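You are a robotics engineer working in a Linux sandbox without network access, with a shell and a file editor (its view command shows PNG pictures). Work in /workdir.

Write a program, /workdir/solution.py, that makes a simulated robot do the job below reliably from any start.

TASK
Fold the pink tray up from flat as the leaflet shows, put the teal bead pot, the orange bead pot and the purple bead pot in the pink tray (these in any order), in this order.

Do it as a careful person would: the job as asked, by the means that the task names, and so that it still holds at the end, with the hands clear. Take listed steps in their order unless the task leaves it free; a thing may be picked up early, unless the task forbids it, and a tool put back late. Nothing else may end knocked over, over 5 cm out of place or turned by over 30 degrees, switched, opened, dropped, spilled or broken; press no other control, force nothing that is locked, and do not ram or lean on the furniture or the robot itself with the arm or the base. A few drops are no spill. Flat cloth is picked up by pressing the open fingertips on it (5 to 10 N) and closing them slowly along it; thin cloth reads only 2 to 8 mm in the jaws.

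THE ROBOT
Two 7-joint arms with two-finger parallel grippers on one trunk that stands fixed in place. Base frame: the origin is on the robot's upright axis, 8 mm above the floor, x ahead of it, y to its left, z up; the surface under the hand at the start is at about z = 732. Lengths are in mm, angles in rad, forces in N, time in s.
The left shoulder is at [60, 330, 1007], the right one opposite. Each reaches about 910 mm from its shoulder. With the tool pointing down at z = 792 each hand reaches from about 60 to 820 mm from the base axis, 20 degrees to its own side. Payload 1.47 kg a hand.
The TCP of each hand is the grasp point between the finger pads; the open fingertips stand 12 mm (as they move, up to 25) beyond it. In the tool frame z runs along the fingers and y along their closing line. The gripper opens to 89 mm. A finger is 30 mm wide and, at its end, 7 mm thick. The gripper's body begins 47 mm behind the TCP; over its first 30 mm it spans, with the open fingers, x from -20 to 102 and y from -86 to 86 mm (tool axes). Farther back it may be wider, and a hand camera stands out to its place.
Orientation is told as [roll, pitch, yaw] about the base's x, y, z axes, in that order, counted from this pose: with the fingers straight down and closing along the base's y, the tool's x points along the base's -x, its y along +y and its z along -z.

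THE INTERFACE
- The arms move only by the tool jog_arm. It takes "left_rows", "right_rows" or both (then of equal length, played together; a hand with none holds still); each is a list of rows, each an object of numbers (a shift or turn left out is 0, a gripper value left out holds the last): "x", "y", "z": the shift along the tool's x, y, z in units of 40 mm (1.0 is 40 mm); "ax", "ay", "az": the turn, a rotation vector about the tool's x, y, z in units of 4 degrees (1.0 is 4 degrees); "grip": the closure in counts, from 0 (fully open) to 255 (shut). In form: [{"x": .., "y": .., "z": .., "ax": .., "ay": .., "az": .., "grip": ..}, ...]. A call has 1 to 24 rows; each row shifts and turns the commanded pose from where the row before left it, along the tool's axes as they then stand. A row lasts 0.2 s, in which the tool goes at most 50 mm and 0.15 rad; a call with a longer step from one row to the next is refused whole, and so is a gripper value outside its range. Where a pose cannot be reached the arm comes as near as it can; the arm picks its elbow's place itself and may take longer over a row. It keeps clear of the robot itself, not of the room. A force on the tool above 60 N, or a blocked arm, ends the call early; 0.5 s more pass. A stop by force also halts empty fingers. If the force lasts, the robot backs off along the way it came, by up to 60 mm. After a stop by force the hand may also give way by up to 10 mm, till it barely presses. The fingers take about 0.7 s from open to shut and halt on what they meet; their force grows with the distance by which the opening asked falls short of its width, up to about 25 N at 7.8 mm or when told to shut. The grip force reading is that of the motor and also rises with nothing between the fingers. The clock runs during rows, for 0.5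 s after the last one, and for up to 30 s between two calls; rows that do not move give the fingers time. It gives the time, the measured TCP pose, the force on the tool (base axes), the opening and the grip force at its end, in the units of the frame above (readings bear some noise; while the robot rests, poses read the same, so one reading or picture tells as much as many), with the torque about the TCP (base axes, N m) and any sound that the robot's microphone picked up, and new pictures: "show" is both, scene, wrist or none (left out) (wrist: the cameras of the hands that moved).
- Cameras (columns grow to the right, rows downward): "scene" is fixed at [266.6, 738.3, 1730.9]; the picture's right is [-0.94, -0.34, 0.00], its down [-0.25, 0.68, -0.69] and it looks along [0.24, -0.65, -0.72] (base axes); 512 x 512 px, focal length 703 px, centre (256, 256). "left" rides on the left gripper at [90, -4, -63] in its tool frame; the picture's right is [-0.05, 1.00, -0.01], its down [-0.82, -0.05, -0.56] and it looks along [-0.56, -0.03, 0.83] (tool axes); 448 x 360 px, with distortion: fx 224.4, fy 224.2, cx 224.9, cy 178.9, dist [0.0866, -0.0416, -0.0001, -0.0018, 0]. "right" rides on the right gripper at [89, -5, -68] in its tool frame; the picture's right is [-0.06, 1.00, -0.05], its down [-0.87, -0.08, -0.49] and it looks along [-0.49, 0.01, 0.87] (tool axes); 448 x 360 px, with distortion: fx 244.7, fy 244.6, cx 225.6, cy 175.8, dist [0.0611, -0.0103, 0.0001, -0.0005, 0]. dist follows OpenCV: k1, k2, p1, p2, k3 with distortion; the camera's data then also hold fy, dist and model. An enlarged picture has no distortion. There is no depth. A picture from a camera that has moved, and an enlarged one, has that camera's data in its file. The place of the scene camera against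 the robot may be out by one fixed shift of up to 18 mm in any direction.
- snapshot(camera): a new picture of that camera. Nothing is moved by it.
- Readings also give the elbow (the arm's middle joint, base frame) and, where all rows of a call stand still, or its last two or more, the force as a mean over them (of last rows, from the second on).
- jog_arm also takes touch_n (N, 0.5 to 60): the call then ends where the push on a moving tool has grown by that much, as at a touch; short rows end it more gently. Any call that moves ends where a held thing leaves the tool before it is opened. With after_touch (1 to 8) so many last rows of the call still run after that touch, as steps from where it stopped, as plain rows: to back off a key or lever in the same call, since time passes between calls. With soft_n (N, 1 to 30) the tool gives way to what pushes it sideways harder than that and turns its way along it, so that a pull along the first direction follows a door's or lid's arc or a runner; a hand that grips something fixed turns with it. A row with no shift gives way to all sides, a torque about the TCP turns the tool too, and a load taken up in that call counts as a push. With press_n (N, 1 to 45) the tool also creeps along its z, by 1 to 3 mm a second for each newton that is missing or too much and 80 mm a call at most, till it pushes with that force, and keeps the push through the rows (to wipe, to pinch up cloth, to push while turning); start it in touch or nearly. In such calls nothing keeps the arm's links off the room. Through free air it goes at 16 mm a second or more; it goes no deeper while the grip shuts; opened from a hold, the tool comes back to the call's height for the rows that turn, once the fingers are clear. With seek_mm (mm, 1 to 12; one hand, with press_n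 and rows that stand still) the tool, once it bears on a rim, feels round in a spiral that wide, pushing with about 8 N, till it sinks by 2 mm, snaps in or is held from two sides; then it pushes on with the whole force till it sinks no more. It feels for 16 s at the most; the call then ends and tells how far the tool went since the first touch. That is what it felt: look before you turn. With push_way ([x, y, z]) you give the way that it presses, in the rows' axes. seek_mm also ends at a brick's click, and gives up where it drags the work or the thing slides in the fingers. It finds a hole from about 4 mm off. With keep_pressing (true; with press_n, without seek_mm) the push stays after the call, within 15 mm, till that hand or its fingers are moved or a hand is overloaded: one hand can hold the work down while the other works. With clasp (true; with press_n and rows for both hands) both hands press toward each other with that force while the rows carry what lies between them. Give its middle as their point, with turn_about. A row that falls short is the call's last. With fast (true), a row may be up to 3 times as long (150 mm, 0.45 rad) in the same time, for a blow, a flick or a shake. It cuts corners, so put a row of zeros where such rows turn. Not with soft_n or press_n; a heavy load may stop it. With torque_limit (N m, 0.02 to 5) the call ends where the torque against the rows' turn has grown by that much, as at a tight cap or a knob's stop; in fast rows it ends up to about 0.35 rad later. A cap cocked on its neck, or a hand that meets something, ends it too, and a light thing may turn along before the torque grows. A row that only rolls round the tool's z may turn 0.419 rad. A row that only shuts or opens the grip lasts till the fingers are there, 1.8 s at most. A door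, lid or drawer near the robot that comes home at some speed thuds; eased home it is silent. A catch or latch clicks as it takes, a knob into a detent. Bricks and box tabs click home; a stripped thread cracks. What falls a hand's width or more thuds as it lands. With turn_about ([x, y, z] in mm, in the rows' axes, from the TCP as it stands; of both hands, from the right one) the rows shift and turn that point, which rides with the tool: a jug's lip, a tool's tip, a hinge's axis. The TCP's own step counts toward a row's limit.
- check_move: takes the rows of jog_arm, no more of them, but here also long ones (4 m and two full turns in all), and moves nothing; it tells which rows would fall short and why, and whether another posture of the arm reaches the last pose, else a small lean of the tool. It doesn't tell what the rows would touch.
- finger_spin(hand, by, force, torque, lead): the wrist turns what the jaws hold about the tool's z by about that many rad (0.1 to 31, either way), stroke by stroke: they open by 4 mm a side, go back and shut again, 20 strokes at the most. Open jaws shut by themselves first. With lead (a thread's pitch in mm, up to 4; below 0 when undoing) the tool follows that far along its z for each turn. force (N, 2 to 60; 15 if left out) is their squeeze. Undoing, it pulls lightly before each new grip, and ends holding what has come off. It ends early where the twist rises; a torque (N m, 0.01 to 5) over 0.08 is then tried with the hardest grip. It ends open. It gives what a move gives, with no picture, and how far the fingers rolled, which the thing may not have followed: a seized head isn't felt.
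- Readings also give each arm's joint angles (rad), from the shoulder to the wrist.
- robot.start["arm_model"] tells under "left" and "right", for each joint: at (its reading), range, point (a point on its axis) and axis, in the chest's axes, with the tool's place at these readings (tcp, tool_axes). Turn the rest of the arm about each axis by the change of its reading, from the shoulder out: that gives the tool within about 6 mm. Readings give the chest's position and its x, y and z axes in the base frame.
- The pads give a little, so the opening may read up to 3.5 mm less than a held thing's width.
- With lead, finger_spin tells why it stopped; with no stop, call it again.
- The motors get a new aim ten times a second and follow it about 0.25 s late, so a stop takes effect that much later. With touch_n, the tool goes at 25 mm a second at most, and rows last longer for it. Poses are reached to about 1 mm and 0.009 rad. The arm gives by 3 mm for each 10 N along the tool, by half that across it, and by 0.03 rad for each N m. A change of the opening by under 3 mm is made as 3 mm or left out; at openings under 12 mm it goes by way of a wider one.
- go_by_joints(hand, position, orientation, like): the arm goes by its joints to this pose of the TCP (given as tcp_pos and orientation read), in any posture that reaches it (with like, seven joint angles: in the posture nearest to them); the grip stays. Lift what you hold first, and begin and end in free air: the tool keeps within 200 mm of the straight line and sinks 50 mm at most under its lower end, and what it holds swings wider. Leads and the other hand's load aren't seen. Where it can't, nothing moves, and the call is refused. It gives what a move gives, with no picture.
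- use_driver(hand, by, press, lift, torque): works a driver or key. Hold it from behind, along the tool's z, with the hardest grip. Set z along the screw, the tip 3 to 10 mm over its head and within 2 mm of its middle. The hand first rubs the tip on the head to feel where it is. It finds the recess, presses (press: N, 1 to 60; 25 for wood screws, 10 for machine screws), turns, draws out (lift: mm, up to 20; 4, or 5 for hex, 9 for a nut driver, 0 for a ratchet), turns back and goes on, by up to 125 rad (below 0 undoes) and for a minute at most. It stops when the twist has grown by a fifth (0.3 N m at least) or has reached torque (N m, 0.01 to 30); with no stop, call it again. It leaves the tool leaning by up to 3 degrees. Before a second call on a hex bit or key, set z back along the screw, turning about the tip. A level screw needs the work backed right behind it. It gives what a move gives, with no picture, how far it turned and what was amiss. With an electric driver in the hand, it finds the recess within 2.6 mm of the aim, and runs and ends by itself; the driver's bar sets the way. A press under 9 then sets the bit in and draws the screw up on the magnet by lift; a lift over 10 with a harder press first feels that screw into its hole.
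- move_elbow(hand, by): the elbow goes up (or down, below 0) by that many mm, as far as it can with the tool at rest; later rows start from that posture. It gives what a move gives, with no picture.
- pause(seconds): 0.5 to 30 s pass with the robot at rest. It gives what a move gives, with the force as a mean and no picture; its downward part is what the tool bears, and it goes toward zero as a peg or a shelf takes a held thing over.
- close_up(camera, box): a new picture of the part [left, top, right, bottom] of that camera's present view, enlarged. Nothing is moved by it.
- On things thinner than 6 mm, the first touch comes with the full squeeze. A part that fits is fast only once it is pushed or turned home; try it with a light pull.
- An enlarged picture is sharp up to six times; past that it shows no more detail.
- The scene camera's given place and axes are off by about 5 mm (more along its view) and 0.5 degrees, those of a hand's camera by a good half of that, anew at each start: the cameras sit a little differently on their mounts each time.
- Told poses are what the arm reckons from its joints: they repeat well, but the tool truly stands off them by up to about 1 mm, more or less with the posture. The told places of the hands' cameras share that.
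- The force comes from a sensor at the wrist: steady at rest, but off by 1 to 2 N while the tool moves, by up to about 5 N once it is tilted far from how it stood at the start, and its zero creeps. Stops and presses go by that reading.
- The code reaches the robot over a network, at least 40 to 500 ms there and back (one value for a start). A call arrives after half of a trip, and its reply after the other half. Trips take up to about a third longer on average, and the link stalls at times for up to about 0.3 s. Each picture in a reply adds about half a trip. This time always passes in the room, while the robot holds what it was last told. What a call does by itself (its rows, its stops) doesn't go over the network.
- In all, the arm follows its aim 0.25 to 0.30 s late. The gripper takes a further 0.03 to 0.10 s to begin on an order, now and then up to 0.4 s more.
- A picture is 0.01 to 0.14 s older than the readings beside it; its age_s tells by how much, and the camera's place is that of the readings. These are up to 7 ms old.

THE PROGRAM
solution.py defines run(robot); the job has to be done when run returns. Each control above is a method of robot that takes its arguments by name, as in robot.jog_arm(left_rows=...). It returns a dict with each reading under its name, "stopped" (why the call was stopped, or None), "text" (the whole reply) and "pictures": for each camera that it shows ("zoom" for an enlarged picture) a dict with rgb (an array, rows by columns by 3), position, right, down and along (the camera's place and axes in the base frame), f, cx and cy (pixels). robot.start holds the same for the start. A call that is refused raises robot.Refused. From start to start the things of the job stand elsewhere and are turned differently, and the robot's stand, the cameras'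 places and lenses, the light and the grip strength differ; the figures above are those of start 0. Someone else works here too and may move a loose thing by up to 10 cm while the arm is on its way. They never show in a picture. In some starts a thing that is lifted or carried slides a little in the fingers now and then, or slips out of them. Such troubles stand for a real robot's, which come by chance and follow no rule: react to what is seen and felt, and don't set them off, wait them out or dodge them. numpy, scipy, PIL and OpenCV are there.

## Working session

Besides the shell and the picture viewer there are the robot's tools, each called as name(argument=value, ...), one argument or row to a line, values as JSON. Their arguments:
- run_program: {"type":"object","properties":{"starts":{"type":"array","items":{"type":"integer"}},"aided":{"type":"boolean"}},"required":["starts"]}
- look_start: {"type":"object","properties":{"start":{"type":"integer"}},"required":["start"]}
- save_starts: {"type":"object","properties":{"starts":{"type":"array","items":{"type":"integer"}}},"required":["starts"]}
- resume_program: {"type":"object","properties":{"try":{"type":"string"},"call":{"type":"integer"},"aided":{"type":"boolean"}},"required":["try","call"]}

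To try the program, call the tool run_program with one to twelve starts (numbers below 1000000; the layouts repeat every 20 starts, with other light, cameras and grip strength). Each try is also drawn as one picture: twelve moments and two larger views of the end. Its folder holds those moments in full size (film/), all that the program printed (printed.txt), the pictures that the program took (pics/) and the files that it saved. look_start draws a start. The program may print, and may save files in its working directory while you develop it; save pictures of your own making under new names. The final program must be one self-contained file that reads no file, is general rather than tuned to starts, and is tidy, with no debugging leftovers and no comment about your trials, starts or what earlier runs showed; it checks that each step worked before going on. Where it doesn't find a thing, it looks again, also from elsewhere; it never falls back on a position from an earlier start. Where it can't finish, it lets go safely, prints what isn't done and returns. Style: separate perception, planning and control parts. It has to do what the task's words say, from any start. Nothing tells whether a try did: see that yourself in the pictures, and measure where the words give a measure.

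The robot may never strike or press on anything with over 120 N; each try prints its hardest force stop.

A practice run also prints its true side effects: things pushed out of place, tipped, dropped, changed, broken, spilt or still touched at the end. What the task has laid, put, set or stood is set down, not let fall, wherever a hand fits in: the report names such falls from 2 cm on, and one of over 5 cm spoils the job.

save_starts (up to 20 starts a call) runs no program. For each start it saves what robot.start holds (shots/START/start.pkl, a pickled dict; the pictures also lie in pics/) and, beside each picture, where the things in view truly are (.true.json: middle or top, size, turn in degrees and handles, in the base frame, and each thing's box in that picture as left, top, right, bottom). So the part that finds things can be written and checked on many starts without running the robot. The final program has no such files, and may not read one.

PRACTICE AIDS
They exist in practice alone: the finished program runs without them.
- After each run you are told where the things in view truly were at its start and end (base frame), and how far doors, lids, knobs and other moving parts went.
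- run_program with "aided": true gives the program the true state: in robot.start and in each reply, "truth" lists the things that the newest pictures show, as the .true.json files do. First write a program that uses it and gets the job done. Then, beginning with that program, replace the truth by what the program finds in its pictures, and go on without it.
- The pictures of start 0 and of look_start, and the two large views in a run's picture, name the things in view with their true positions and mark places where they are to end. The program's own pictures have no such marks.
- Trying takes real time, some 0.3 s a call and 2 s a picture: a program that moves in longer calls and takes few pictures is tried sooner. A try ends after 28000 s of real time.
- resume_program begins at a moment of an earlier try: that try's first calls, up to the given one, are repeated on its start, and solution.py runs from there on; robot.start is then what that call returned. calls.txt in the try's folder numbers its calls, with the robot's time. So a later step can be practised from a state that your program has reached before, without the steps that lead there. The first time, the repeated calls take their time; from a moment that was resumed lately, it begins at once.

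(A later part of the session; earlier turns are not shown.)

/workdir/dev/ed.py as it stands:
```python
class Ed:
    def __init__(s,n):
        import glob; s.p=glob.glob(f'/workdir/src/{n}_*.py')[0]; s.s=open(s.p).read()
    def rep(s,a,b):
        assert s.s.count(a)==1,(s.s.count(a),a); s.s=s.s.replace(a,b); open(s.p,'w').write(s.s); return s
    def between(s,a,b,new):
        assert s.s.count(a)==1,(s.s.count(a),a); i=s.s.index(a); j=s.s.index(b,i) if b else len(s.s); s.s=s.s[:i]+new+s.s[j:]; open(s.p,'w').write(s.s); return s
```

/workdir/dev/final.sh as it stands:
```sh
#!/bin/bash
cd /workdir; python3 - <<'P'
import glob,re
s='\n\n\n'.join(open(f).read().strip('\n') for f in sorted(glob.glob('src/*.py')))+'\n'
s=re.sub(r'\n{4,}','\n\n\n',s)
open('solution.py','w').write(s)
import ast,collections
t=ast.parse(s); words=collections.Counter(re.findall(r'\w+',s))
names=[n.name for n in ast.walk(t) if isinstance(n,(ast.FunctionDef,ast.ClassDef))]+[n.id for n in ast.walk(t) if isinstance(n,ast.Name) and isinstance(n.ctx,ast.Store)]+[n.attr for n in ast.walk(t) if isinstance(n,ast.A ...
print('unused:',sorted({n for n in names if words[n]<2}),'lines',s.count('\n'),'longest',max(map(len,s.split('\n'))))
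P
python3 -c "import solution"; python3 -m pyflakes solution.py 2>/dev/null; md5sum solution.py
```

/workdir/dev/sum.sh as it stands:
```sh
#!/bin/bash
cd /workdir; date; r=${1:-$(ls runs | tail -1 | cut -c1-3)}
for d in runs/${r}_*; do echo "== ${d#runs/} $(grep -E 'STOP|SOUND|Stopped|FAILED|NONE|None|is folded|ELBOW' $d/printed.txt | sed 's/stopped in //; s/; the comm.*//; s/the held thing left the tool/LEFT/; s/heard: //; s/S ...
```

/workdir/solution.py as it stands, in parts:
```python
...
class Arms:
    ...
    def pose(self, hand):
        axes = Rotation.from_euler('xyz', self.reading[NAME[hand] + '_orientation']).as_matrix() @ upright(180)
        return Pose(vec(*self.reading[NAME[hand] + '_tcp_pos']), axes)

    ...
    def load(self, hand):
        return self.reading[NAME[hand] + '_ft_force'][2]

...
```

run_program(
  starts=[1031,1136,1157,1503,1508,1514],
  aided=true,
)

```text
start 1031: the program ran to its end; ended at 639 s after 374 calls; force stops 0; side effects: none; picture: runs/109_start1031/film.png
truly, at the start (base frame, mm): pink tray middle [445.0, 198.0, 733.0], turned -85.0 degrees; bead pot middle [393.0, -86.0, 763.0], turned -40.0 degrees; pink tray inside top [449.0, 198.0, 734.0], turned -85.0 degrees; bead pot middle [446.0, -138.0, 763.0], turned 85.0 degrees; bead pot middle [517.0, -174.0, 763.0], turned 85.0 degrees; pot board middle [453.0, -138.0, 738.0], turned -127.0 degrees; pink tray left outer wall middle [435.0, 316.0, 733.0], turned to 0.0 degrees (shut 90.0, open 0.0); pink tray back wall middle [527.0, 205.0, 733.0], turned to -0.0 degrees (shut 90.0, open 0.0); pink tray left back ear middle [514.0, 323.0, 733.0], turned to 0.0 degrees (shut 90.0, open 0.0); pink tray left wall top middle [433.0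, 342.0, 733.0], turned to -0.0 degrees (shut 90.0, open 0.0); pink tray left inner wall middle [430.0, 366.0, 733.0], turned to -0.0 degrees (shut 90.0, open 0.0); pink tray front wall middle [364.0, 191.0, 733.0], turned to -0.0 degrees (shut 90.0, open 0.0); pink tray left front ear middle [355.0, 309.0, 733.0], turned to -0.0 degrees (shut 90.0, open 0.0); gift tray leaflet middle [719.0, 204.0, 864.0], turned -82.0 degrees; bottle of distilled water middle [572.0, -363.0, 827.0], turned 2.0 degrees; pink tray right inner wall middle [460.0, 29.0, 733.0], turned to -0.0 degrees (shut 90.0, open 0.0)
truly, at the end (base frame, mm): pink tray middle [419.0, 190.0, 733.0], turned -90.0 degrees; bead pot middle [417.0, 242.0, 752.0], turned -54.0 degrees; pink tray inside top [423.0, 190.0, 734.0], turned -90.0 degrees; bead pot middle [420.0, 188.0, 752.0], turned 70.0 degrees; bead pot middle [418.0, 134.0, 752.0], turned 85.0 degrees; pink tray left wall top middle [418.0, 283.0, 779.0], turned to 87.4 degrees (shut 90.0, open 0.0); pink tray right wall top middle [419.0, 96.0, 779.0], turned to 89.2 degrees (shut 90.0, open 0.0); pink tray left outer wall middle [418.0, 286.0, 756.0], turned to 89.4 degrees (shut 90.0, open 0.0); pink tray left inner wall middle [418.0, 281.0, 756.0], turned to 93.1 degrees (shut 90.0, open 0.0); pink tray right outer wall middle [419.0, 94.0, 756.0], turned to 89.4 degrees (shut 90.0, open 0.0); pink tray right inner wall middle [419.0, 98.0, 756.0], turned to 91.3 degrees (shut 90.0, open 0.0); pink tray left front ear middle [385.0, 283.0, 754.0], turned to 89.5 degrees (shut 90.0, open 0.0); pink tray left back ear middle [451.0, 284.0, 755.0], turned to 89.5 degrees (shut 90.0, open 0.0); pink tray right back ear middle [453.0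, 96.0, 755.0], turned to 89.5 degrees (shut 90.0, open 0.0); pink tray right front ear middle [386.0, 96.0, 754.0], turned to 89.5 degrees (shut 90.0, open 0.0); pink tray front wall middle [360.0, 189.0, 756.0], turned to 89.6 degrees (shut 90.0, open 0.0)
truly, parts that move: pink tray left outer wall turns from 90 (shut) to 0 (open) degrees: 0 at the start, 0 to 90.6 on the way, 89.4 at the end; pink tray back wall turns from 90 (shut) to 0 (open) degrees: -0 at the start, -0 to 135.9 on the way, 89.2 at the end; pink tray left back ear turns from 90 (shut) to 0 (open) degrees: 0 at the start, -0.3 to 121.1 on the way, 89.5 at the end; pink tray left wall top turns from 90 (shut) to 0 (open) degrees: -0 at the start, -0 to 103.5 on the way, 87.4 at the end; pink tray left inner wall turns from 90 (shut) to 0 (open) degrees: -0 at the start, -0 to 106.1 on the way, 93.1 at the end; pink tray front wall turns from 90 (shut) to 0 (open) degrees: -0 at the start, -0 to 135.6 on the way, 89.6 at the end; pink tray left front ear turns from 90 (shut) to 0 (open) degrees: -0 at the start, -0.3 to 121.9 on the way, 89.5 at the end; pink tray right inner wall turns from 90 (shut) to 0 (open) degrees: -0 at the start, -0 to 106.8 on the way, 91.3 at the end

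start 1136: the program ran to its end; ended at 711 s after 435 calls; force stops 0; side effects: none; picture: runs/109_start1136/film.png
truly, at the start (base frame, mm): pink tray middle [614.0, 21.0, 741.0], turned -115.0 degrees; bead pot middle [545.0, -324.0, 769.0], turned -20.0 degrees; pink tray inside top [618.0, 20.0, 742.0], turned -115.0 degrees; bead pot middle [523.0, -244.0, 770.0], turned 79.0 degrees; bead pot middle [531.0, -166.0, 771.0], turned -35.0 degrees; pink tray front wall middle [540.0, 55.0, 741.0], turned to 0.0 degrees (shut 90.0, open 0.0); pink tray left front ear middle [591.0, 163.0, 741.0], turned to 0.0 degrees (shut 90.0, open 0.0); pot board middle [536.0, -242.0, 747.0], turned 4.0 degrees; pink tray right front ear middle [492.0, -53.0, 741.0], turned to -0.0 degrees (shut 90.0, open 0.0); pink tray right inner wall middle [543.0, -132.0, 741.0], turned to 0.1 degrees (shut 90.0, open 0.0); pink tray right wall top middle [554.0, -110.0, 741.0], turned to -0.0 degrees (shut 90.0, open 0.0); pink tray left outer wall middle [664.0, 129.0, 741.0], turned to 0.0 degrees (shut 90.0, open 0.0); pink tray right outer wall middle [564.0, -87.0, 741.0], turned to -0.0 degrees (shut 90.0, open 0.0); pink tray left wall top middle [674.0, 152.0, 741.0], turned to -0.0 degrees (shut 90.0, open 0.0); pink tray left inner wall middle [685.0, 175.0, 741.0], turned to -0.0 degrees (shut 90.0, open 0.0); pink tray back wall middle [688.0, -13.0, 741.0], turned to -0.0 degrees (shut 90.0, open 0.0)
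truly, at the end (base frame, mm): pink tray middle [504.0, 124.0, 741.0], turned -89.0 degrees; bead pot middle [505.0, 71.0, 759.0], turned -19.0 degrees; pink tray inside top [508.0, 124.0, 742.0], turned -89.0 degrees; bead pot middle [504.0, 124.0, 759.0], turned 80.0 degrees; bead pot middle [501.0, 178.0, 759.0], turned -34.0 degrees; pink tray left wall top middle [503.0, 218.0, 787.0], turned to 87.7 degrees (shut 90.0, open 0.0); pink tray right wall top middle [506.0, 31.0, 787.0], turned to 88.4 degrees (shut 90.0, open 0.0); pink tray left outer wall middle [503.0, 220.0, 764.0], turned to 89.4 degrees (shut 90.0, open 0.0); pink tray right outer wall middle [506.0, 28.0, 764.0], turned to 89.4 degrees (shut 90.0, open 0.0); pink tray left inner wall middle [503.0, 216.0, 765.0], turned to 92.7 degrees (shut 90.0, open 0.0); pink tray right inner wall middle [506.0, 33.0, 765.0], turned to 92.2 degrees (shut 90.0, open 0.0); pink tray left front ear middle [470.0, 217.0, 763.0], turned to 89.5 degrees (shut 90.0, open 0.0); pink tray left back ear middle [537.0, 218.0, 763.0], turned to 89.5 degrees (shut 90.0, open 0.0); pink tray right back ear middle [539.0, 31.0, 763.0], turned to 89.5 degrees (shut 90.0, open 0.0); pink tray right front ear middle [472.0, 30.0, 763.0], turned to 89.5 degrees (shut 90.0, open 0.0); pink tray front wall middle [446.0, 123.0, 764.0], turned to 89.1 degrees (shut 90.0, open 0.0)
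truly, parts that move: pink tray front wall turns from 90 (shut) to 0 (open) degrees: 0 at the start, 0 to 135.9 on the way, 89.1 at the end; pink tray left front ear turns from 90 (shut) to 0 (open) degrees: 0 at the start, -0.2 to 118.9 on the way, 89.5 at the end; pink tray right front ear turns from 90 (shut) to 0 (open) degrees: -0 at the start, -0.2 to 118 on the way, 89.5 at the end; pink tray right inner wall turns from 90 (shut) to 0 (open) degrees: 0.1 at the start, 0 to 104.9 on the way, 92.2 at the end; pink tray right wall top turns from 90 (shut) to 0 (open) degrees: -0 at the start, -0.1 to 100.2 on the way, 88.4 at the end; pink tray left outer wall turns from 90 (shut) to 0 (open) degrees: 0 at the start, 0 to 90.6 on the way, 89.4 at the end; pink tray right outer wall turns from 90 (shut) to 0 (open) degrees: -0 at the start, -0 to 90.5 on the way, 89.4 at the end; pink tray left wall top turns from 90 (shut) to 0 (open) degrees: -0 at the start, -0 to 100.2 on the way, 87.7 at the end

start 1157: the program ran to its end; ended at 705 s after 392 calls; force stops 0; side effects: none; picture: runs/109_start1157/film.png
truly, at the start (base frame, mm): pink tray middle [453.0, 103.0, 749.0], turned -117.0 degrees; bead pot middle [568.0, -278.0, 778.0], turned -58.0 degrees; pink tray inside top [457.0, 101.0, 750.0], turned -117.0 degrees; bead pot middle [512.0, -238.0, 778.0], turned 17.0 degrees; bead pot middle [449.0, -166.0, 778.0], turned -163.0 degrees; glue bottle middle [494.0, -417.0, 836.0], turned 107.0 degrees; pink tray front wall middle [380.0, 140.0, 749.0], turned to -0.0 degrees (shut 90.0, open 0.0); pot board middle [510.0, -231.0, 754.0], turned 48.0 degrees; pink tray left front ear middle [435.0, 245.0, 749.0], turned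 to -0.0 degrees (shut 90.0, open 0.0); pink tray left outer wall middle [507.0, 209.0, 749.0], turned to 0.0 degrees (shut 90.0, open 0.0); pink tray left wall top middle [518.0, 232.0, 749.0], turned to -0.0 degrees (shut 90.0, open 0.0); pink tray left inner wall middle [529.0, 254.0, 749.0], turned to -0.0 degrees (shut 90.0, open 0.0); pink tray back wall middle [526.0, 66.0, 749.0], turned to -0.0 degrees (shut 90.0, open 0.0); pink tray left back ear middle [578.0, 173.0, 749.0], turned to 0.0 degrees (shut 90.0, open 0.0); pink tray right front ear middle [328.0, 33.0, 749.0], turned to -0.0 degrees (shut 90.0, open 0.0); pink tray right outer wall middle [400.0, -3.0, 749.0], turned to 0.0 degrees (shut 90.0, open 0.0)
truly, at the end (base frame, mm): pink tray middle [444.0, 123.0, 749.0], turned -91.0 degrees; bead pot middle [443.0, 69.0, 768.0], turned -59.0 degrees; pink tray inside top [448.0, 123.0, 750.0], turned -91.0 degrees; bead pot middle [444.0, 122.0, 768.0], turned -13.0 degrees; bead pot middle [443.0, 176.0, 768.0], turned -165.0 degrees; pink tray left wall top middle [446.0, 217.0, 795.0], turned to 89.8 degrees (shut 90.0, open 0.0); pink tray right wall top middle [442.0, 30.0, 795.0], turned to 88.4 degrees (shut 90.0, open 0.0); pink tray left outer wall middle [446.0, 219.0, 773.0], turned to 89.4 degrees (shut 90.0, open 0.0); pink tray left inner wall middle [446.0, 215.0, 773.0], turned to 90.7 degrees (shut 90.0, open 0.0); pink tray right outer wall middle [441.0, 27.0, 773.0], turned to 89.4 degrees (shut 90.0, open 0.0); pink tray right inner wall middle [442.0, 32.0, 773.0], turned to 92.2 degrees (shut 90.0, open 0.0); pink tray left front ear middle [413.0, 218.0, 771.0], turned to 89.5 degrees (shut 90.0, open 0.0); pink tray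 left back ear middle [479.0, 216.0, 771.0], turned to 89.5 degrees (shut 90.0, open 0.0); pink tray right back ear middle [475.0, 29.0, 771.0], turned to 89.5 degrees (shut 90.0, open 0.0); pink tray right front ear middle [408.0, 31.0, 771.0], turned to 89.5 degrees (shut 90.0, open 0.0); pink tray front wall middle [385.0, 125.0, 772.0], turned to 89.4 degrees (shut 90.0, open 0.0)
truly, parts that move: pink tray front wall turns from 90 (shut) to 0 (open) degrees: -0 at the start, -0 to 135.2 on the way, 89.4 at the end; pink tray left front ear turns from 90 (shut) to 0 (open) degrees: -0 at the start, -0.1 to 118.7 on the way, 89.5 at the end; pink tray left outer wall turns from 90 (shut) to 0 (open) degrees: 0 at the start, 0 to 90.6 on the way, 89.4 at the end; pink tray left wall top turns from 90 (shut) to 0 (open) degrees: -0 at the start, -0 to 103.6 on the way, 89.8 at the end; pink tray left inner wall turns from 90 (shut) to 0 (open) degrees: -0 at the start, -0 to 95.5 on the way, 90.7 at the end; pink tray back wall turns from 90 (shut) to 0 (open) degrees: -0 at the start, -0 to 136.2 on the way, 89.4 at the end; pink tray left back ear turns from 90 (shut) to 0 (open) degrees: 0 at the start, -0.3 to 119.3 on the way, 89.5 at the end; pink tray right front ear turns from 90 (shut) to 0 (open) degrees: -0 at the start, -0.1 to 120.2 on the way, 89.5 at the end

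start 1503: the program ran to its end; ended at 664 s after 379 calls; force stops 0; side effects: none; picture: runs/109_start1503/film.png
truly, at the start (base frame, mm): pink tray middle [485.0, 143.0, 744.0], turned -62.0 degrees; bead pot middle [470.0, -168.0, 774.0], turned 100.0 degrees; pink tray inside top [489.0, 145.0, 745.0], turned -62.0 degrees; bead pot middle [539.0, -216.0, 774.0], turned -63.0 degrees; bead pot middle [612.0, -247.0, 774.0], turned -69.0 degrees; pink tray back wall middle [557.0, 182.0, 744.0], turned to -0.0 degrees (shut 90.0, open 0.0); gift tray leaflet middle [764.0, 93.0, 876.0], turned -87.0 degrees; pink tray left back ear middle [500.0, 286.0, 744.0], turned to 0.0 degrees (shut 90.0, open 0.0); pink tray right back ear middle [612.0, 76.0, 744.0], turned to 0.0 degrees (shut 90.0, open 0.0); pink tray left outer wall middle [430.0, 248.0, 744.0], turned to 0.0 degrees (shut 90.0, open 0.0); pink tray right outer wall middle [541.0, 38.0, 744.0], turned to 0.0 degrees (shut 90.0, open 0.0); pink tray left wall top middle [418.0, 271.0, 744.0], turned to -0.0 degrees (shut 90.0, open 0.0); pink tray right wall top middle [553.0, 16.0, 744.0], turned to -0.0 degrees (shut 90.0, open 0.0); pink tray left inner wall middle [406.0, 293.0, 744.0], turned to -0.0 degrees (shut 90.0, open 0.0); pink tray front wall middle [413.0, 105.0, 744.0], turned to -0.0 degrees (shut 90.0, open 0.0); pink tray right inner wall middle [565.0, -6.0, 744.0], turned to -0.0 degrees (shut 90.0, open 0.0)
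truly, at the end (base frame, mm): pink tray middle [475.0, 141.0, 744.0], turned -90.0 degrees; bead pot middle [475.0, 196.0, 764.0], turned 99.0 degrees; pink tray inside top [479.0, 141.0, 745.0], turned -90.0 degrees; bead pot middle [478.0, 143.0, 764.0], turned -94.0 degrees; bead pot middle [476.0, 89.0, 764.0], turned -70.0 degrees; pink tray right wall top middle [475.0, 48.0, 790.0], turned to 88.5 degrees (shut 90.0, open 0.0); pink tray left wall top middle [476.0, 235.0, 790.0], turned to 89.9 degrees (shut 90.0, open 0.0); pink tray right outer wall middle [475.0, 45.0, 768.0], turned to 89.5 degrees (shut 90.0, open 0.0); pink tray right inner wall middle [475.0, 50.0, 768.0], turned to 92.1 degrees (shut 90.0, open 0.0); pink tray left outer wall middle [476.0, 237.0, 768.0], turned to 89.5 degrees (shut 90.0, open 0.0); pink tray left inner wall middle [476.0, 233.0, 768.0], turned to 90.6 degrees (shut 90.0, open 0.0); pink tray right front ear middle [442.0, 48.0, 766.0], turned to 89.5 degrees (shut 90.0, open 0.0); pink tray right back ear middle [508.0, 48.0, 766.0], turned to 89.5 degrees (shut 90.0, open 0.0); pink tray left back ear middle [509.0, 235.0, 766.0], turned to 89.5 degrees (shut 90.0, open 0.0); pink tray left front ear middle [443.0, 235.0, 766.0], turned to 89.5 degrees (shut 90.0, open 0.0); pink tray front wall middle [417.0, 142.0, 767.0], turned to 90.7 degrees (shut 90.0, open 0.0)
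truly, parts that move: pink tray back wall turns from 90 (shut) to 0 (open) degrees: -0 at the start, -0 to 136.7 on the way, 90.6 at the end; pink tray left back ear turns from 90 (shut) to 0 (open) degrees: 0 at the start, -0.3 to 120.1 on the way, 89.5 at the end; pink tray right back ear turns from 90 (shut) to 0 (open) degrees: 0 at the start, -0.2 to 120.4 on the way, 89.5 at the end; pink tray left outer wall turns from 90 (shut) to 0 (open) degrees: 0 at the start, 0 to 90.6 on the way, 89.5 at the end; pink tray right outer wall turns from 90 (shut) to 0 (open) degrees: 0 at the start, 0 to 90.5 on the way, 89.5 at the end; pink tray left wall top turns from 90 (shut) to 0 (open) degrees: -0 at the start, -0 to 103.9 on the way, 89.9 at the end; pink tray right wall top turns from 90 (shut) to 0 (open) degrees: -0 at the start, -0 to 96.5 on the way, 88.5 at the end; pink tray left inner wall turns from 90 (shut) to 0 (open) degrees: -0 at the start, -0 to 95 on the way, 90.6 at the end

start 1508: the program ran to its end; ended at 616 s after 374 calls; force stops 0; side effects: none; picture: runs/109_start1508/film.png
truly, at the start (base frame, mm): pink tray middle [440.0, 89.0, 743.0], turned -105.0 degrees; bead pot middle [417.0, -173.0, 773.0], turned -101.0 degrees; pink tray inside top [444.0, 88.0, 744.0], turned -105.0 degrees; bead pot middle [421.0, -241.0, 773.0], turned -143.0 degrees; bead pot middle [405.0, -318.0, 773.0], turned 119.0 degrees; pink tray back wall middle [519.0, 68.0, 743.0], turned to -0.0 degrees (shut 90.0, open 0.0); pink tray front wall middle [361.0, 110.0, 743.0], turned to -0.0 degrees (shut 90.0, open 0.0); pot board middle [409.0, -246.0, 749.0], turned -179.0 degrees; pink tray left outer wall middle [471.0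, 204.0, 743.0], turned to 0.0 degrees (shut 90.0, open 0.0); pink tray left wall top middle [477.0, 229.0, 743.0], turned to -0.0 degrees (shut 90.0, open 0.0); pink tray left back ear middle [548.0, 183.0, 743.0], turned to 0.0 degrees (shut 90.0, open 0.0); pink tray left front ear middle [394.0, 225.0, 743.0], turned to -0.0 degrees (shut 90.0, open 0.0); pink tray left inner wall middle [484.0, 253.0, 743.0], turned to -0.0 degrees (shut 90.0, open 0.0); pink tray right outer wall middle [409.0, -26.0, 743.0], turned to 0.0 degrees (shut 90.0, open 0.0); pink tray right back ear middle [487.0, -46.0, 743.0], turned to -0.0 degrees (shut 90.0, open 0.0); pink tray right front ear middle [332.0, -5.0, 743.0], turned to -0.0 degrees (shut 90.0, open 0.0)
truly, at the end (base frame, mm): pink tray middle [420.0, 130.0, 743.0], turned -89.0 degrees; bead pot middle [419.0, 184.0, 763.0], turned -100.0 degrees; pink tray inside top [424.0, 130.0, 744.0], turned -89.0 degrees; bead pot middle [421.0, 131.0, 763.0], turned -141.0 degrees; bead pot middle [420.0, 75.0, 763.0], turned 120.0 degrees; pink tray right wall top middle [422.0, 36.0, 790.0], turned to 88.2 degrees (shut 90.0, open 0.0); pink tray left wall top middle [419.0, 224.0, 790.0], turned to 88.5 degrees (shut 90.0, open 0.0); pink tray right outer wall middle [422.0, 34.0, 767.0], turned to 89.4 degrees (shut 90.0, open 0.0); pink tray left outer wall middle [418.0, 226.0, 767.0], turned to 89.4 degrees (shut 90.0, open 0.0); pink tray right inner wall middle [422.0, 39.0, 767.0], turned to 92.4 degrees (shut 90.0, open 0.0); pink tray left inner wall middle [419.0, 222.0, 767.0], turned to 92.0 degrees (shut 90.0, open 0.0); pink tray right back ear middle [455.0, 37.0, 765.0], turned to 89.5 degrees (shut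 90.0, open 0.0); pink tray right front ear middle [388.0, 36.0, 765.0], turned to 89.5 degrees (shut 90.0, open 0.0); pink tray left back ear middle [452.0, 224.0, 765.0], turned to 89.5 degrees (shut 90.0, open 0.0); pink tray left front ear middle [385.0, 223.0, 765.0], turned to 89.5 degrees (shut 90.0, open 0.0); pink tray back wall middle [479.0, 131.0, 767.0], turned to 89.3 degrees (shut 90.0, open 0.0)
truly, parts that move: pink tray back wall turns from 90 (shut) to 0 (open) degrees: -0 at the start, -0 to 136.2 on the way, 89.3 at the end; pink tray front wall turns from 90 (shut) to 0 (open) degrees: -0 at the start, -0 to 136.1 on the way, 89.3 at the end; pink tray left outer wall turns from 90 (shut) to 0 (open) degrees: 0 at the start, 0 to 90.6 on the way, 89.4 at the end; pink tray left wall top turns from 90 (shut) to 0 (open) degrees: -0 at the start, -0 to 100.5 on the way, 88.5 at the end; pink tray left back ear turns from 90 (shut) to 0 (open) degrees: 0 at the start, -0.3 to 120.3 on the way, 89.5 at the end; pink tray left front ear turns from 90 (shut) to 0 (open) degrees: -0 at the start, -0.2 to 121.2 on the way, 89.5 at the end; pink tray left inner wall turns from 90 (shut) to 0 (open) degrees: -0 at the start, -0 to 105.8 on the way, 92 at the end; pink tray right outer wall turns from 90 (shut) to 0 (open) degrees: 0 at the start, 0 to 90.6 on the way, 89.4 at the end

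start 1514: the program ran to its end; ended at 768 s after 383 calls; force stops 0; side effects: none; picture: runs/109_start1514/film.png
truly, at the start (base frame, mm): pink tray middle [515.0, 107.0, 744.0], turned 109.0 degrees; bead pot middle [390.0, -143.0, 774.0], turned -138.0 degrees; pink tray inside top [511.0, 106.0, 745.0], turned 109.0 degrees; bead pot middle [468.0, -178.0, 774.0], turned -88.0 degrees; bead pot middle [550.0, -210.0, 774.0], turned -149.0 degrees; pink tray right back ear middle [401.0, 193.0, 744.0], turned to -0.0 degrees (shut 90.0, open 0.0); pot board middle [471.0, -170.0, 750.0], turned -114.0 degrees; pink tray right outer wall middle [476.0, 219.0, 744.0], turned to 0.0 degrees (shut 90.0, open 0.0); pink tray right wall top middle [468.0, 243.0, 744.0], turned to -0.0 degrees (shut 90.0, open 0.0); pink tray right inner wall middle [460.0, 267.0, 744.0], turned to -0.0 degrees (shut 90.0, open 0.0); pink tray back wall middle [438.0, 80.0, 744.0], turned to -0.0 degrees (shut 90.0, open 0.0); bottle of distilled water middle [634.0, -355.0, 839.0], turned -100.0 degrees; pink tray right front ear middle [552.0, 245.0, 744.0], turned to -0.0 degrees (shut 90.0, open 0.0); pink tray front wall middle [592.0, 134.0, 744.0], turned to -0.0 degrees (shut 90.0, open 0.0); pink tray left back ear middle [478.0, -31.0, 744.0], turned to 0.0 degrees (shut 90.0, open 0.0); pink tray left inner wall middle [570.0, -53.0, 744.0], turned to -0.0 degrees (shut 90.0, open 0.0)
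truly, at the end (base frame, mm): pink tray middle [478.0, 151.0, 744.0], turned 89.0 degrees; bead pot middle [479.0, 207.0, 764.0], turned -154.0 degrees; pink tray inside top [474.0, 151.0, 745.0], turned 89.0 degrees; bead pot middle [478.0, 153.0, 764.0], turned -88.0 degrees; bead pot middle [476.0, 99.0, 764.0], turned -150.0 degrees; pink tray right wall top middle [479.0, 245.0, 790.0], turned to 94.6 degrees (shut 90.0, open 0.0); pink tray left wall top middle [477.0, 57.0, 791.0], turned to 89.0 degrees (shut 90.0, open 0.0); pink tray right outer wall middle [479.0, 247.0, 768.0], turned to 89.4 degrees (shut 90.0, open 0.0); pink tray left outer wall middle [477.0, 55.0, 768.0], turned to 89.4 degrees (shut 90.0, open 0.0); pink tray left inner wall middle [477.0, 59.0, 768.0], turned to 91.5 degrees (shut 90.0, open 0.0); pink tray right inner wall middle [479.0, 242.0, 768.0], turned to 85.7 degrees (shut 90.0, open 0.0); pink tray right back ear middle [446.0, 245.0, 766.0], turned to 89.5 degrees (shut 90.0, open 0.0); pink tray right front ear middle [513.0, 244.0, 766.0], turned to 89.5 degrees (shut 90.0, open 0.0); pink tray left back ear middle [443.0, 58.0, 766.0], turned to 89.5 degrees (shut 90.0, open 0.0); pink tray left front ear middle [510.0, 57.0, 766.0], turned to 89.5 degrees (shut 90.0, open 0.0); pink tray back wall middle [419.0, 152.0, 768.0], turned to 89.3 degrees (shut 90.0, open 0.0)
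truly, parts that move: pink tray right back ear turns from 90 (shut) to 0 (open) degrees: -0 at the start, -0.3 to 118.1 on the way, 89.5 at the end; pink tray right outer wall turns from 90 (shut) to 0 (open) degrees: 0 at the start, 0 to 90.5 on the way, 89.4 at the end; pink tray right wall top turns from 90 (shut) to 0 (open) degrees: -0 at the start, -0 to 100.2 on the way, 94.6 at the end; pink tray right inner wall turns from 90 (shut) to 0 (open) degrees: -0 at the start, -0 to 105.2 on the way, 85.7 at the end; pink tray back wall turns from 90 (shut) to 0 (open) degrees: -0 at the start, -0 to 135.9 on the way, 89.3 at the end; pink tray right front ear turns from 90 (shut) to 0 (open) degrees: -0 at the start, -0.3 to 117.7 on the way, 89.5 at the end; pink tray front wall turns from 90 (shut) to 0 (open) degrees: -0 at the start, -0 to 136.4 on the way, 89.3 at the end; pink tray left back ear turns from 90 (shut) to 0 (open) degrees: 0 at the start, -0.1 to 121.8 on the way, 89.5 at the end
```

```bash
cd /workdir && dev/sum.sh; for d in runs/109_*; do echo == $d; grep -E 'close_end|roll_end|press_tabs|click' $d/printed.txt | cut -c1-150; done
```

```text
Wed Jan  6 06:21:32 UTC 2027
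== 109_start1031 STOP 235 row 6 (left hand): LEFT|257 cc|281 cc|OK|ELBOW (-439, 5)| pg1 tw5 ro2 pk3
== 109_start1136 309 cc|342 cc|OK|ELBOW (-453, 421)| pg1 tw5 ro2 pk3
== 109_start1157 STOP 247 row 6 (left hand): LEFT|259 cc|297 cc|OK|ELBOW (-441, 376)| pg1 tw5 ro2 pk3
== 109_start1503 STOP 236 row 6 (left hand): LEFT|253 cc|283 cc|OK|ELBOW (-438, 4)| pg1 tw5 ro2 pk3
== 109_start1508 247 cc|280 cc|OK|ELBOW (-442, 4)| pg1 tw5 ro2 pk3
== 109_start1514 STOP 236 row 6 (left hand): LEFT|253 cc|288 cc|OK|ELBOW (-440, 4)| pg1 tw5 ro2 pk3
== runs/109_start1031
225 close_end -1
   254 roll_end -1 0.0 err[-0.5 -0.4  0.4] efL89 efR90 enL89 enR90 iR102 oL34 oR90 tR77 wf92
  SOUND 257 heard: click, click
   258 press_tabs_home -1 1 
261 close_end 1
  SOUND 281 heard: click, click
   286 roll_end 1 6.0 err[ 0.4 -2.1  0.6] efL90 efR90 enL90 enR90 iL93 iR91 oL89 oR90 tL87 tR89 wn90
   290 press_tabs_home 1 1 
== runs/109_start1136
288 close_end -1
  SOUND 309 heard: click, click
   314 roll_end -1 0.0 err[-0.2  0.9  0.3] efL87 efR90 enL82 enR90 iR93 oL28 oR89 tR88 wf88
   318 press_tabs_home -1 1 
321 close_end 1
  SOUND 342 heard: click, click
   347 roll_end 1 4.0 err[-0.2 -1.9 -0.4] efL90 efR90 enL90 enR90 iL93 iR92 oL89 oR90 tL88 tR88 wn88
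   351 press_tabs_home 1 1 
== runs/109_start1157
237 close_end -1
  SOUND 259 heard: click, click
   265 roll_end -1 0.0 err[-0.7 -0.  -0.3] efL90 efR90 enL83 enR90 iR92 oL22 oR89 tR88 wf90
   269 press_tabs_home -1 1 
272 close_end 1
  SOUND 297 heard: click, click
   304 roll_end 1 2.0 err[-0.8 -1.5 -0.6] efL90 efR90 enL90 enR90 iL91 iR92 oL89 oR90 tL90 tR88 wn89
   308 press_tabs_home 1 1 
== runs/109_start1503
226 close_end -1
   251 roll_end -1 0.0 err[ 0.2  0.  -0. ] efL89 efR90 enL88 enR90 iR99 oL34 oR90 tR80 wf92
  SOUND 253 heard: click, click
   255 press_tabs_home -1 1 
258 close_end 1
  SOUND 283 heard: click, click
   291 roll_end 1 4.0 err[ 0.8 -2.6 -0.4] efL90 efR90 enL90 enR90 iL91 iR92 oL90 oR90 tL90 tR88 wn91
   295 press_tabs_home 1 1 
== runs/109_start1508
226 close_end -1
  SOUND 247 heard: click, click
   253 roll_end -1 0.0 err[-1.1 -2.1 -0.7] efL92 efR90 enL85 enR90 iR92 oL29 oR89 tR88 wf88
   257 press_tabs_home -1 1 
260 close_end 1
  SOUND 280 heard: click, click
   286 roll_end 1 2.0 err[-0.2 -0.9  0. ] efL90 efR90 enL90 enR90 iL92 iR92 oL89 oR90 tL88 tR88 wn89
   290 press_tabs_home 1 1 
== runs/109_start1514
226 close_end -1
  SOUND 253 heard: click, click
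   259 roll_end -1 0.0 err[-3.7 -2.3 -0.6] efL76 efR90 enL84 enR90 iR91 oL25 oR89 tR89 wf86
   263 press_tabs_home -1 1 
266 close_end 1
  SOUND 288 heard: click, click
   295 roll_end 1 2.0 err[-0.9 -0.1 -0. ] efL90 efR90 enL90 enR90 iL86 iR92 oL89 oR90 tL95 tR89 wf89 wn89
   299 press_tabs_home 1 1 
```

```bash
cd /workdir/dev && python3 - <<'P'
from ed import Ed
Ed('f').rep('''        """Pushes down bit by bit till the hand has sunk by depth, and then takes most of the push off."""
        goal = self.pose(hand).p[2] - depth
''','''        """Pushes down bit by bit till the hand has sunk by depth or something clicks; then eases the push."""
        goal, clicks = self.pose(hand).p[2] - depth, self.clicks
''').rep("if stop or self.pose(hand).p[2] < goal or self.load(hand) > 40:","if stop or self.pose(hand).p[2] < goal or self.clicks > clicks or self.load(hand) > 40:")
P
cd .. && dev/final.sh && cp solution.py dev/solution_110.py && cp -r src dev/src_110 && grep -n "open(\|pickle\|truth\|print(" solution.py
```

```text
unused: ['__getitem__', 'run'] lines 1797 longest 120
2abb18f576cada2820782f81d8e2b8c6  solution.py
1793:        print('The tray is folded and the three pots are in it.')
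1795:        print(f'Stopped: {problem}. Not done: ' + '; '.join(name for name, _ in steps) + '.')
```

run_program(
  starts=[2010,2031,2052,2073,2094,2115,2136,2157,2178,2199],
)

```text
start 2010: the program ran to its end; ended at 659 s after 376 calls; force stops 0; side effects: none; picture: runs/110_start2010/film.png
truly, at the start (base frame, mm): pink tray middle [533.0, 40.0, 745.0], turned -109.0 degrees; bead pot middle [585.0, -245.0, 774.0], turned -81.0 degrees; pink tray inside top [536.0, 39.0, 746.0], turned -109.0 degrees; bead pot middle [528.0, -322.0, 774.0], turned 127.0 degrees; bead pot middle [488.0, -394.0, 774.0], turned 106.0 degrees; pink tray front wall middle [456.0, 68.0, 745.0], turned to -0.0 degrees (shut 90.0, open 0.0); pink tray left front ear middle [497.0, 179.0, 745.0], turned to -0.0 degrees (shut 90.0, open 0.0); pink tray left outer wall middle [572.0, 153.0, 745.0], turned to 0.0 degrees (shut 90.0, open 0.0); pink tray right front ear middle [418.0, -45.0, 745.0], turned to -0.0 degrees (shut 90.0, open 0.0); pink tray back wall middle [610.0, 13.0, 745.0], turned to -0.0 degrees (shut 90.0, open 0.0); pink tray right outer wall middle [493.0, -72.0, 745.0], turned to 0.0 degrees (shut 90.0, open 0.0); pink tray left wall top middle [581.0, 176.0, 745.0], turned to -0.0 degrees (shut 90.0, open 0.0); pink tray right wall top middle [485.0, -96.0, 745.0], turned to -0.0 degrees (shut 90.0, open 0.0); pink tray left back ear middle [648.0, 126.0, 745.0], turned to 0.0 degrees (shut 90.0, open 0.0); pink tray left inner wall middle [589.0, 200.0, 745.0], turned to -0.0 degrees (shut 90.0, open 0.0); pink tray right back ear middle [569.0, -98.0, 745.0], turned to 0.0 degrees (shut 90.0, open 0.0)
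truly, at the end (base frame, mm): pink tray middle [476.0, 66.0, 745.0], turned -91.0 degrees; bead pot middle [477.0, 121.0, 765.0], turned -81.0 degrees; pink tray inside top [480.0, 66.0, 746.0], turned -91.0 degrees; bead pot middle [474.0, 66.0, 765.0], turned 126.0 degrees; bead pot middle [476.0, 13.0, 765.0], turned 105.0 degrees; pink tray left wall top middle [477.0, 160.0, 791.0], turned to 87.6 degrees (shut 90.0, open 0.0); pink tray right wall top middle [474.0, -27.0, 791.0], turned to 88.5 degrees (shut 90.0, open 0.0); pink tray left outer wall middle [477.0, 162.0, 768.0], turned to 89.5 degrees (shut 90.0, open 0.0); pink tray right outer wall middle [474.0, -30.0, 768.0], turned to 89.5 degrees (shut 90.0, open 0.0); pink tray left inner wall middle [477.0, 158.0, 769.0], turned to 92.9 degrees (shut 90.0, open 0.0); pink tray right inner wall middle [475.0, -25.0, 769.0], turned to 92.0 degrees (shut 90.0, open 0.0); pink tray left back ear middle [511.0, 159.0, 767.0], turned to 89.5 degrees (shut 90.0, open 0.0); pink tray left front ear middle [445.0, 161.0, 767.0], turned to 89.5 degrees (shut 90.0, open 0.0); pink tray right back ear middle [508.0, -28.0, 767.0], turned to 89.5 degrees (shut 90.0, open 0.0); pink tray right front ear middle [442.0, -27.0, 767.0], turned to 89.5 degrees (shut 90.0, open 0.0); pink tray front wall middle [418.0, 67.0, 768.0], turned to 90.4 degrees (shut 90.0, open 0.0)
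truly, parts that move: pink tray front wall turns from 90 (shut) to 0 (open) degrees: -0 at the start, -0 to 135.9 on the way, 90.4 at the end; pink tray left front ear turns from 90 (shut) to 0 (open) degrees: -0 at the start, -0.1 to 121.5 on the way, 89.5 at the end; pink tray left outer wall turns from 90 (shut) to 0 (open) degrees: 0 at the start, 0 to 90.6 on the way, 89.5 at the end; pink tray right front ear turns from 90 (shut) to 0 (open) degrees: -0 at the start, -0.1 to 120.2 on the way, 89.5 at the end; pink tray back wall turns from 90 (shut) to 0 (open) degrees: -0 at the start, -0 to 136.1 on the way, 90.1 at the end; pink tray right outer wall turns from 90 (shut) to 0 (open) degrees: 0 at the start, 0 to 90.6 on the way, 89.5 at the end; pink tray left wall top turns from 90 (shut) to 0 (open) degrees: -0 at the start, -0 to 104 on the way, 87.6 at the end; pink tray right wall top turns from 90 (shut) to 0 (open) degrees: -0 at the start, -0 to 100.3 on the way, 88.5 at the end
The tray is folded and the three pots are in it.

start 2031: the program ran to its end; ended at 626 s after 371 calls; force stops 0; side effects: none; picture: runs/110_start2031/film.png
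truly, at the start (base frame, mm): pink tray middle [445.0, 198.0, 733.0], turned -85.0 degrees; bead pot middle [393.0, -86.0, 763.0], turned -40.0 degrees; pink tray inside top [449.0, 198.0, 734.0], turned -85.0 degrees; bead pot middle [446.0, -138.0, 763.0], turned 85.0 degrees; bead pot middle [517.0, -174.0, 763.0], turned 85.0 degrees; pink tray left outer wall middle [435.0, 316.0, 733.0], turned to 0.0 degrees (shut 90.0, open 0.0); pink tray left back ear middle [514.0, 323.0, 733.0], turned to 0.0 degrees (shut 90.0, open 0.0); pink tray left wall top middle [433.0, 342.0, 733.0], turned to -0.0 degrees (shut 90.0, open 0.0); pink tray back wall middle [527.0, 205.0, 733.0], turned to -0.0 degrees (shut 90.0, open 0.0); pink tray left inner wall middle [430.0, 366.0, 733.0], turned to -0.0 degrees (shut 90.0, open 0.0); pink tray left front ear middle [355.0, 309.0, 733.0], turned to -0.0 degrees (shut 90.0, open 0.0); pink tray front wall middle [364.0, 191.0, 733.0], turned to -0.0 degrees (shut 90.0, open 0.0); pot board middle [453.0, -138.0, 738.0], turned -127.0 degrees; bottle of distilled water middle [572.0, -363.0, 827.0], turned 2.0 degrees; gift tray leaflet middle [719.0, 204.0, 864.0], turned -82.0 degrees; pink tray right outer wall middle [456.0, 79.0, 733.0], turned to 0.0 degrees (shut 90.0, open 0.0)
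truly, at the end (base frame, mm): pink tray middle [415.0, 186.0, 733.0], turned -91.0 degrees; bead pot middle [417.0, 241.0, 752.0], turned -56.0 degrees; pink tray inside top [419.0, 185.0, 734.0], turned -91.0 degrees; bead pot middle [415.0, 186.0, 752.0], turned 69.0 degrees; bead pot middle [414.0, 133.0, 752.0], turned 83.0 degrees; pink tray right wall top middle [413.0, 92.0, 779.0], turned to 88.7 degrees (shut 90.0, open 0.0); pink tray left wall top middle [418.0, 279.0, 779.0], turned to 87.6 degrees (shut 90.0, open 0.0); pink tray right outer wall middle [413.0, 90.0, 756.0], turned to 89.4 degrees (shut 90.0, open 0.0); pink tray left outer wall middle [418.0, 282.0, 756.0], turned to 89.4 degrees (shut 90.0, open 0.0); pink tray right inner wall middle [413.0, 94.0, 756.0], turned to 91.9 degrees (shut 90.0, open 0.0); pink tray left inner wall middle [418.0, 277.0, 756.0], turned to 92.9 degrees (shut 90.0, open 0.0); pink tray right back ear middle [446.0, 91.0, 755.0], turned to 89.5 degrees (shut 90.0, open 0.0); pink tray right front ear middle [380.0, 93.0, 755.0], turned to 89.5 degrees (shut 90.0, open 0.0); pink tray left front ear middle [384.0, 280.0, 755.0], turned to 89.5 degrees (shut 90.0, open 0.0); pink tray left back ear middle [451.0, 278.0, 755.0], turned to 89.5 degrees (shut 90.0, open 0.0); pink tray back wall middle [474.0, 184.0, 756.0], turned to 89.3 degrees (shut 90.0, open 0.0)
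truly, parts that move: pink tray left outer wall turns from 90 (shut) to 0 (open) degrees: 0 at the start, 0 to 90.6 on the way, 89.4 at the end; pink tray left back ear turns from 90 (shut) to 0 (open) degrees: 0 at the start, -0.2 to 122.8 on the way, 89.5 at the end; pink tray left wall top turns from 90 (shut) to 0 (open) degrees: -0 at the start, -0 to 103.9 on the way, 87.6 at the end; pink tray back wall turns from 90 (shut) to 0 (open) degrees: -0 at the start, -0 to 136.7 on the way, 89.3 at the end; pink tray left inner wall turns from 90 (shut) to 0 (open) degrees: -0 at the start, -0 to 103.7 on the way, 92.9 at the end; pink tray left front ear turns from 90 (shut) to 0 (open) degrees: -0 at the start, -0.1 to 120 on the way, 89.5 at the end; pink tray front wall turns from 90 (shut) to 0 (open) degrees: -0 at the start, -0 to 135.5 on the way, 89.3 at the end; pink tray right outer wall turns from 90 (shut) to 0 (open) degrees: 0 at the start, 0 to 90.6 on the way, 89.4 at the end
The tray is folded and the three pots are in it.

start 2052: the program ran to its end; ended at 648 s after 375 calls; force stops 0; side effects: none; picture: runs/110_start2052/film.png
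truly, at the start (base frame, mm): pink tray middle [491.0, 143.0, 746.0], turned 107.0 degrees; bead pot middle [507.0, -328.0, 775.0], turned 82.0 degrees; pink tray inside top [488.0, 142.0, 747.0], turned 107.0 degrees; bead pot middle [525.0, -257.0, 775.0], turned -15.0 degrees; bead pot middle [548.0, -159.0, 775.0], turned 175.0 degrees; pot board middle [520.0, -250.0, 751.0], turned -13.0 degrees; pink tray back wall middle [413.0, 120.0, 746.0], turned to -0.0 degrees (shut 90.0, open 0.0); pink tray right back ear middle [381.0, 234.0, 746.0], turned to -0.0 degrees (shut 90.0, open 0.0); pink tray right outer wall middle [457.0, 257.0, 746.0], turned to 0.0 degrees (shut 90.0, open 0.0); pink tray left back ear middle [448.0, 6.0, 746.0], turned to 0.0 degrees (shut 90.0, open 0.0); pink tray right wall top middle [450.0, 281.0, 746.0], turned to -0.0 degrees (shut 90.0, open 0.0); pink tray right inner wall middle [443.0, 305.0, 746.0], turned to -0.0 degrees (shut 90.0, open 0.0); pink tray left inner wall middle [540.0, -19.0, 746.0], turned to -0.0 degrees (shut 90.0, open 0.0); pink tray left outer wall middle [525.0, 29.0, 746.0], turned to 0.0 degrees (shut 90.0, open 0.0); pink tray front wall middle [570.0, 166.0, 746.0], turned to -0.0 degrees (shut 90.0, open 0.0); pink tray left wall top middle [532.0, 5.0, 746.0], turned to -0.0 degrees (shut 90.0, open 0.0)
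truly, at the end (base frame, mm): pink tray middle [472.0, 127.0, 746.0], turned 94.0 degrees; bead pot middle [475.0, 72.0, 765.0], turned 86.0 degrees; pink tray inside top [468.0, 127.0, 747.0], turned 94.0 degrees; bead pot middle [472.0, 127.0, 765.0], turned -10.0 degrees; bead pot middle [470.0, 181.0, 765.0], turned 178.0 degrees; pink tray right wall top middle [466.0, 221.0, 792.0], turned to 87.4 degrees (shut 90.0, open 0.0); pink tray left wall top middle [479.0, 34.0, 792.0], turned to 88.6 degrees (shut 90.0, open 0.0); pink tray right outer wall middle [466.0, 223.0, 769.0], turned to 89.5 degrees (shut 90.0, open 0.0); pink tray right inner wall middle [466.0, 218.0, 769.0], turned to 93.1 degrees (shut 90.0, open 0.0); pink tray left outer wall middle [479.0, 31.0, 769.0], turned to 89.5 degrees (shut 90.0, open 0.0); pink tray left inner wall middle [479.0, 36.0, 769.0], turned to 92.0 degrees (shut 90.0, open 0.0); pink tray right front ear middle [499.0, 223.0, 767.0], turned to 89.5 degrees (shut 90.0, open 0.0); pink tray right back ear middle [433.0, 218.0, 767.0], turned to 89.5 degrees (shut 90.0, open 0.0); pink tray left back ear middle [446.0, 31.0, 767.0], turned to 89.5 degrees (shut 90.0, open 0.0); pink tray left front ear middle [512.0, 36.0, 767.0], turned to 89.5 degrees (shut 90.0, open 0.0); pink tray front wall middle [531.0, 131.0, 769.0], turned to 90.6 degrees (shut 90.0, open 0.0)
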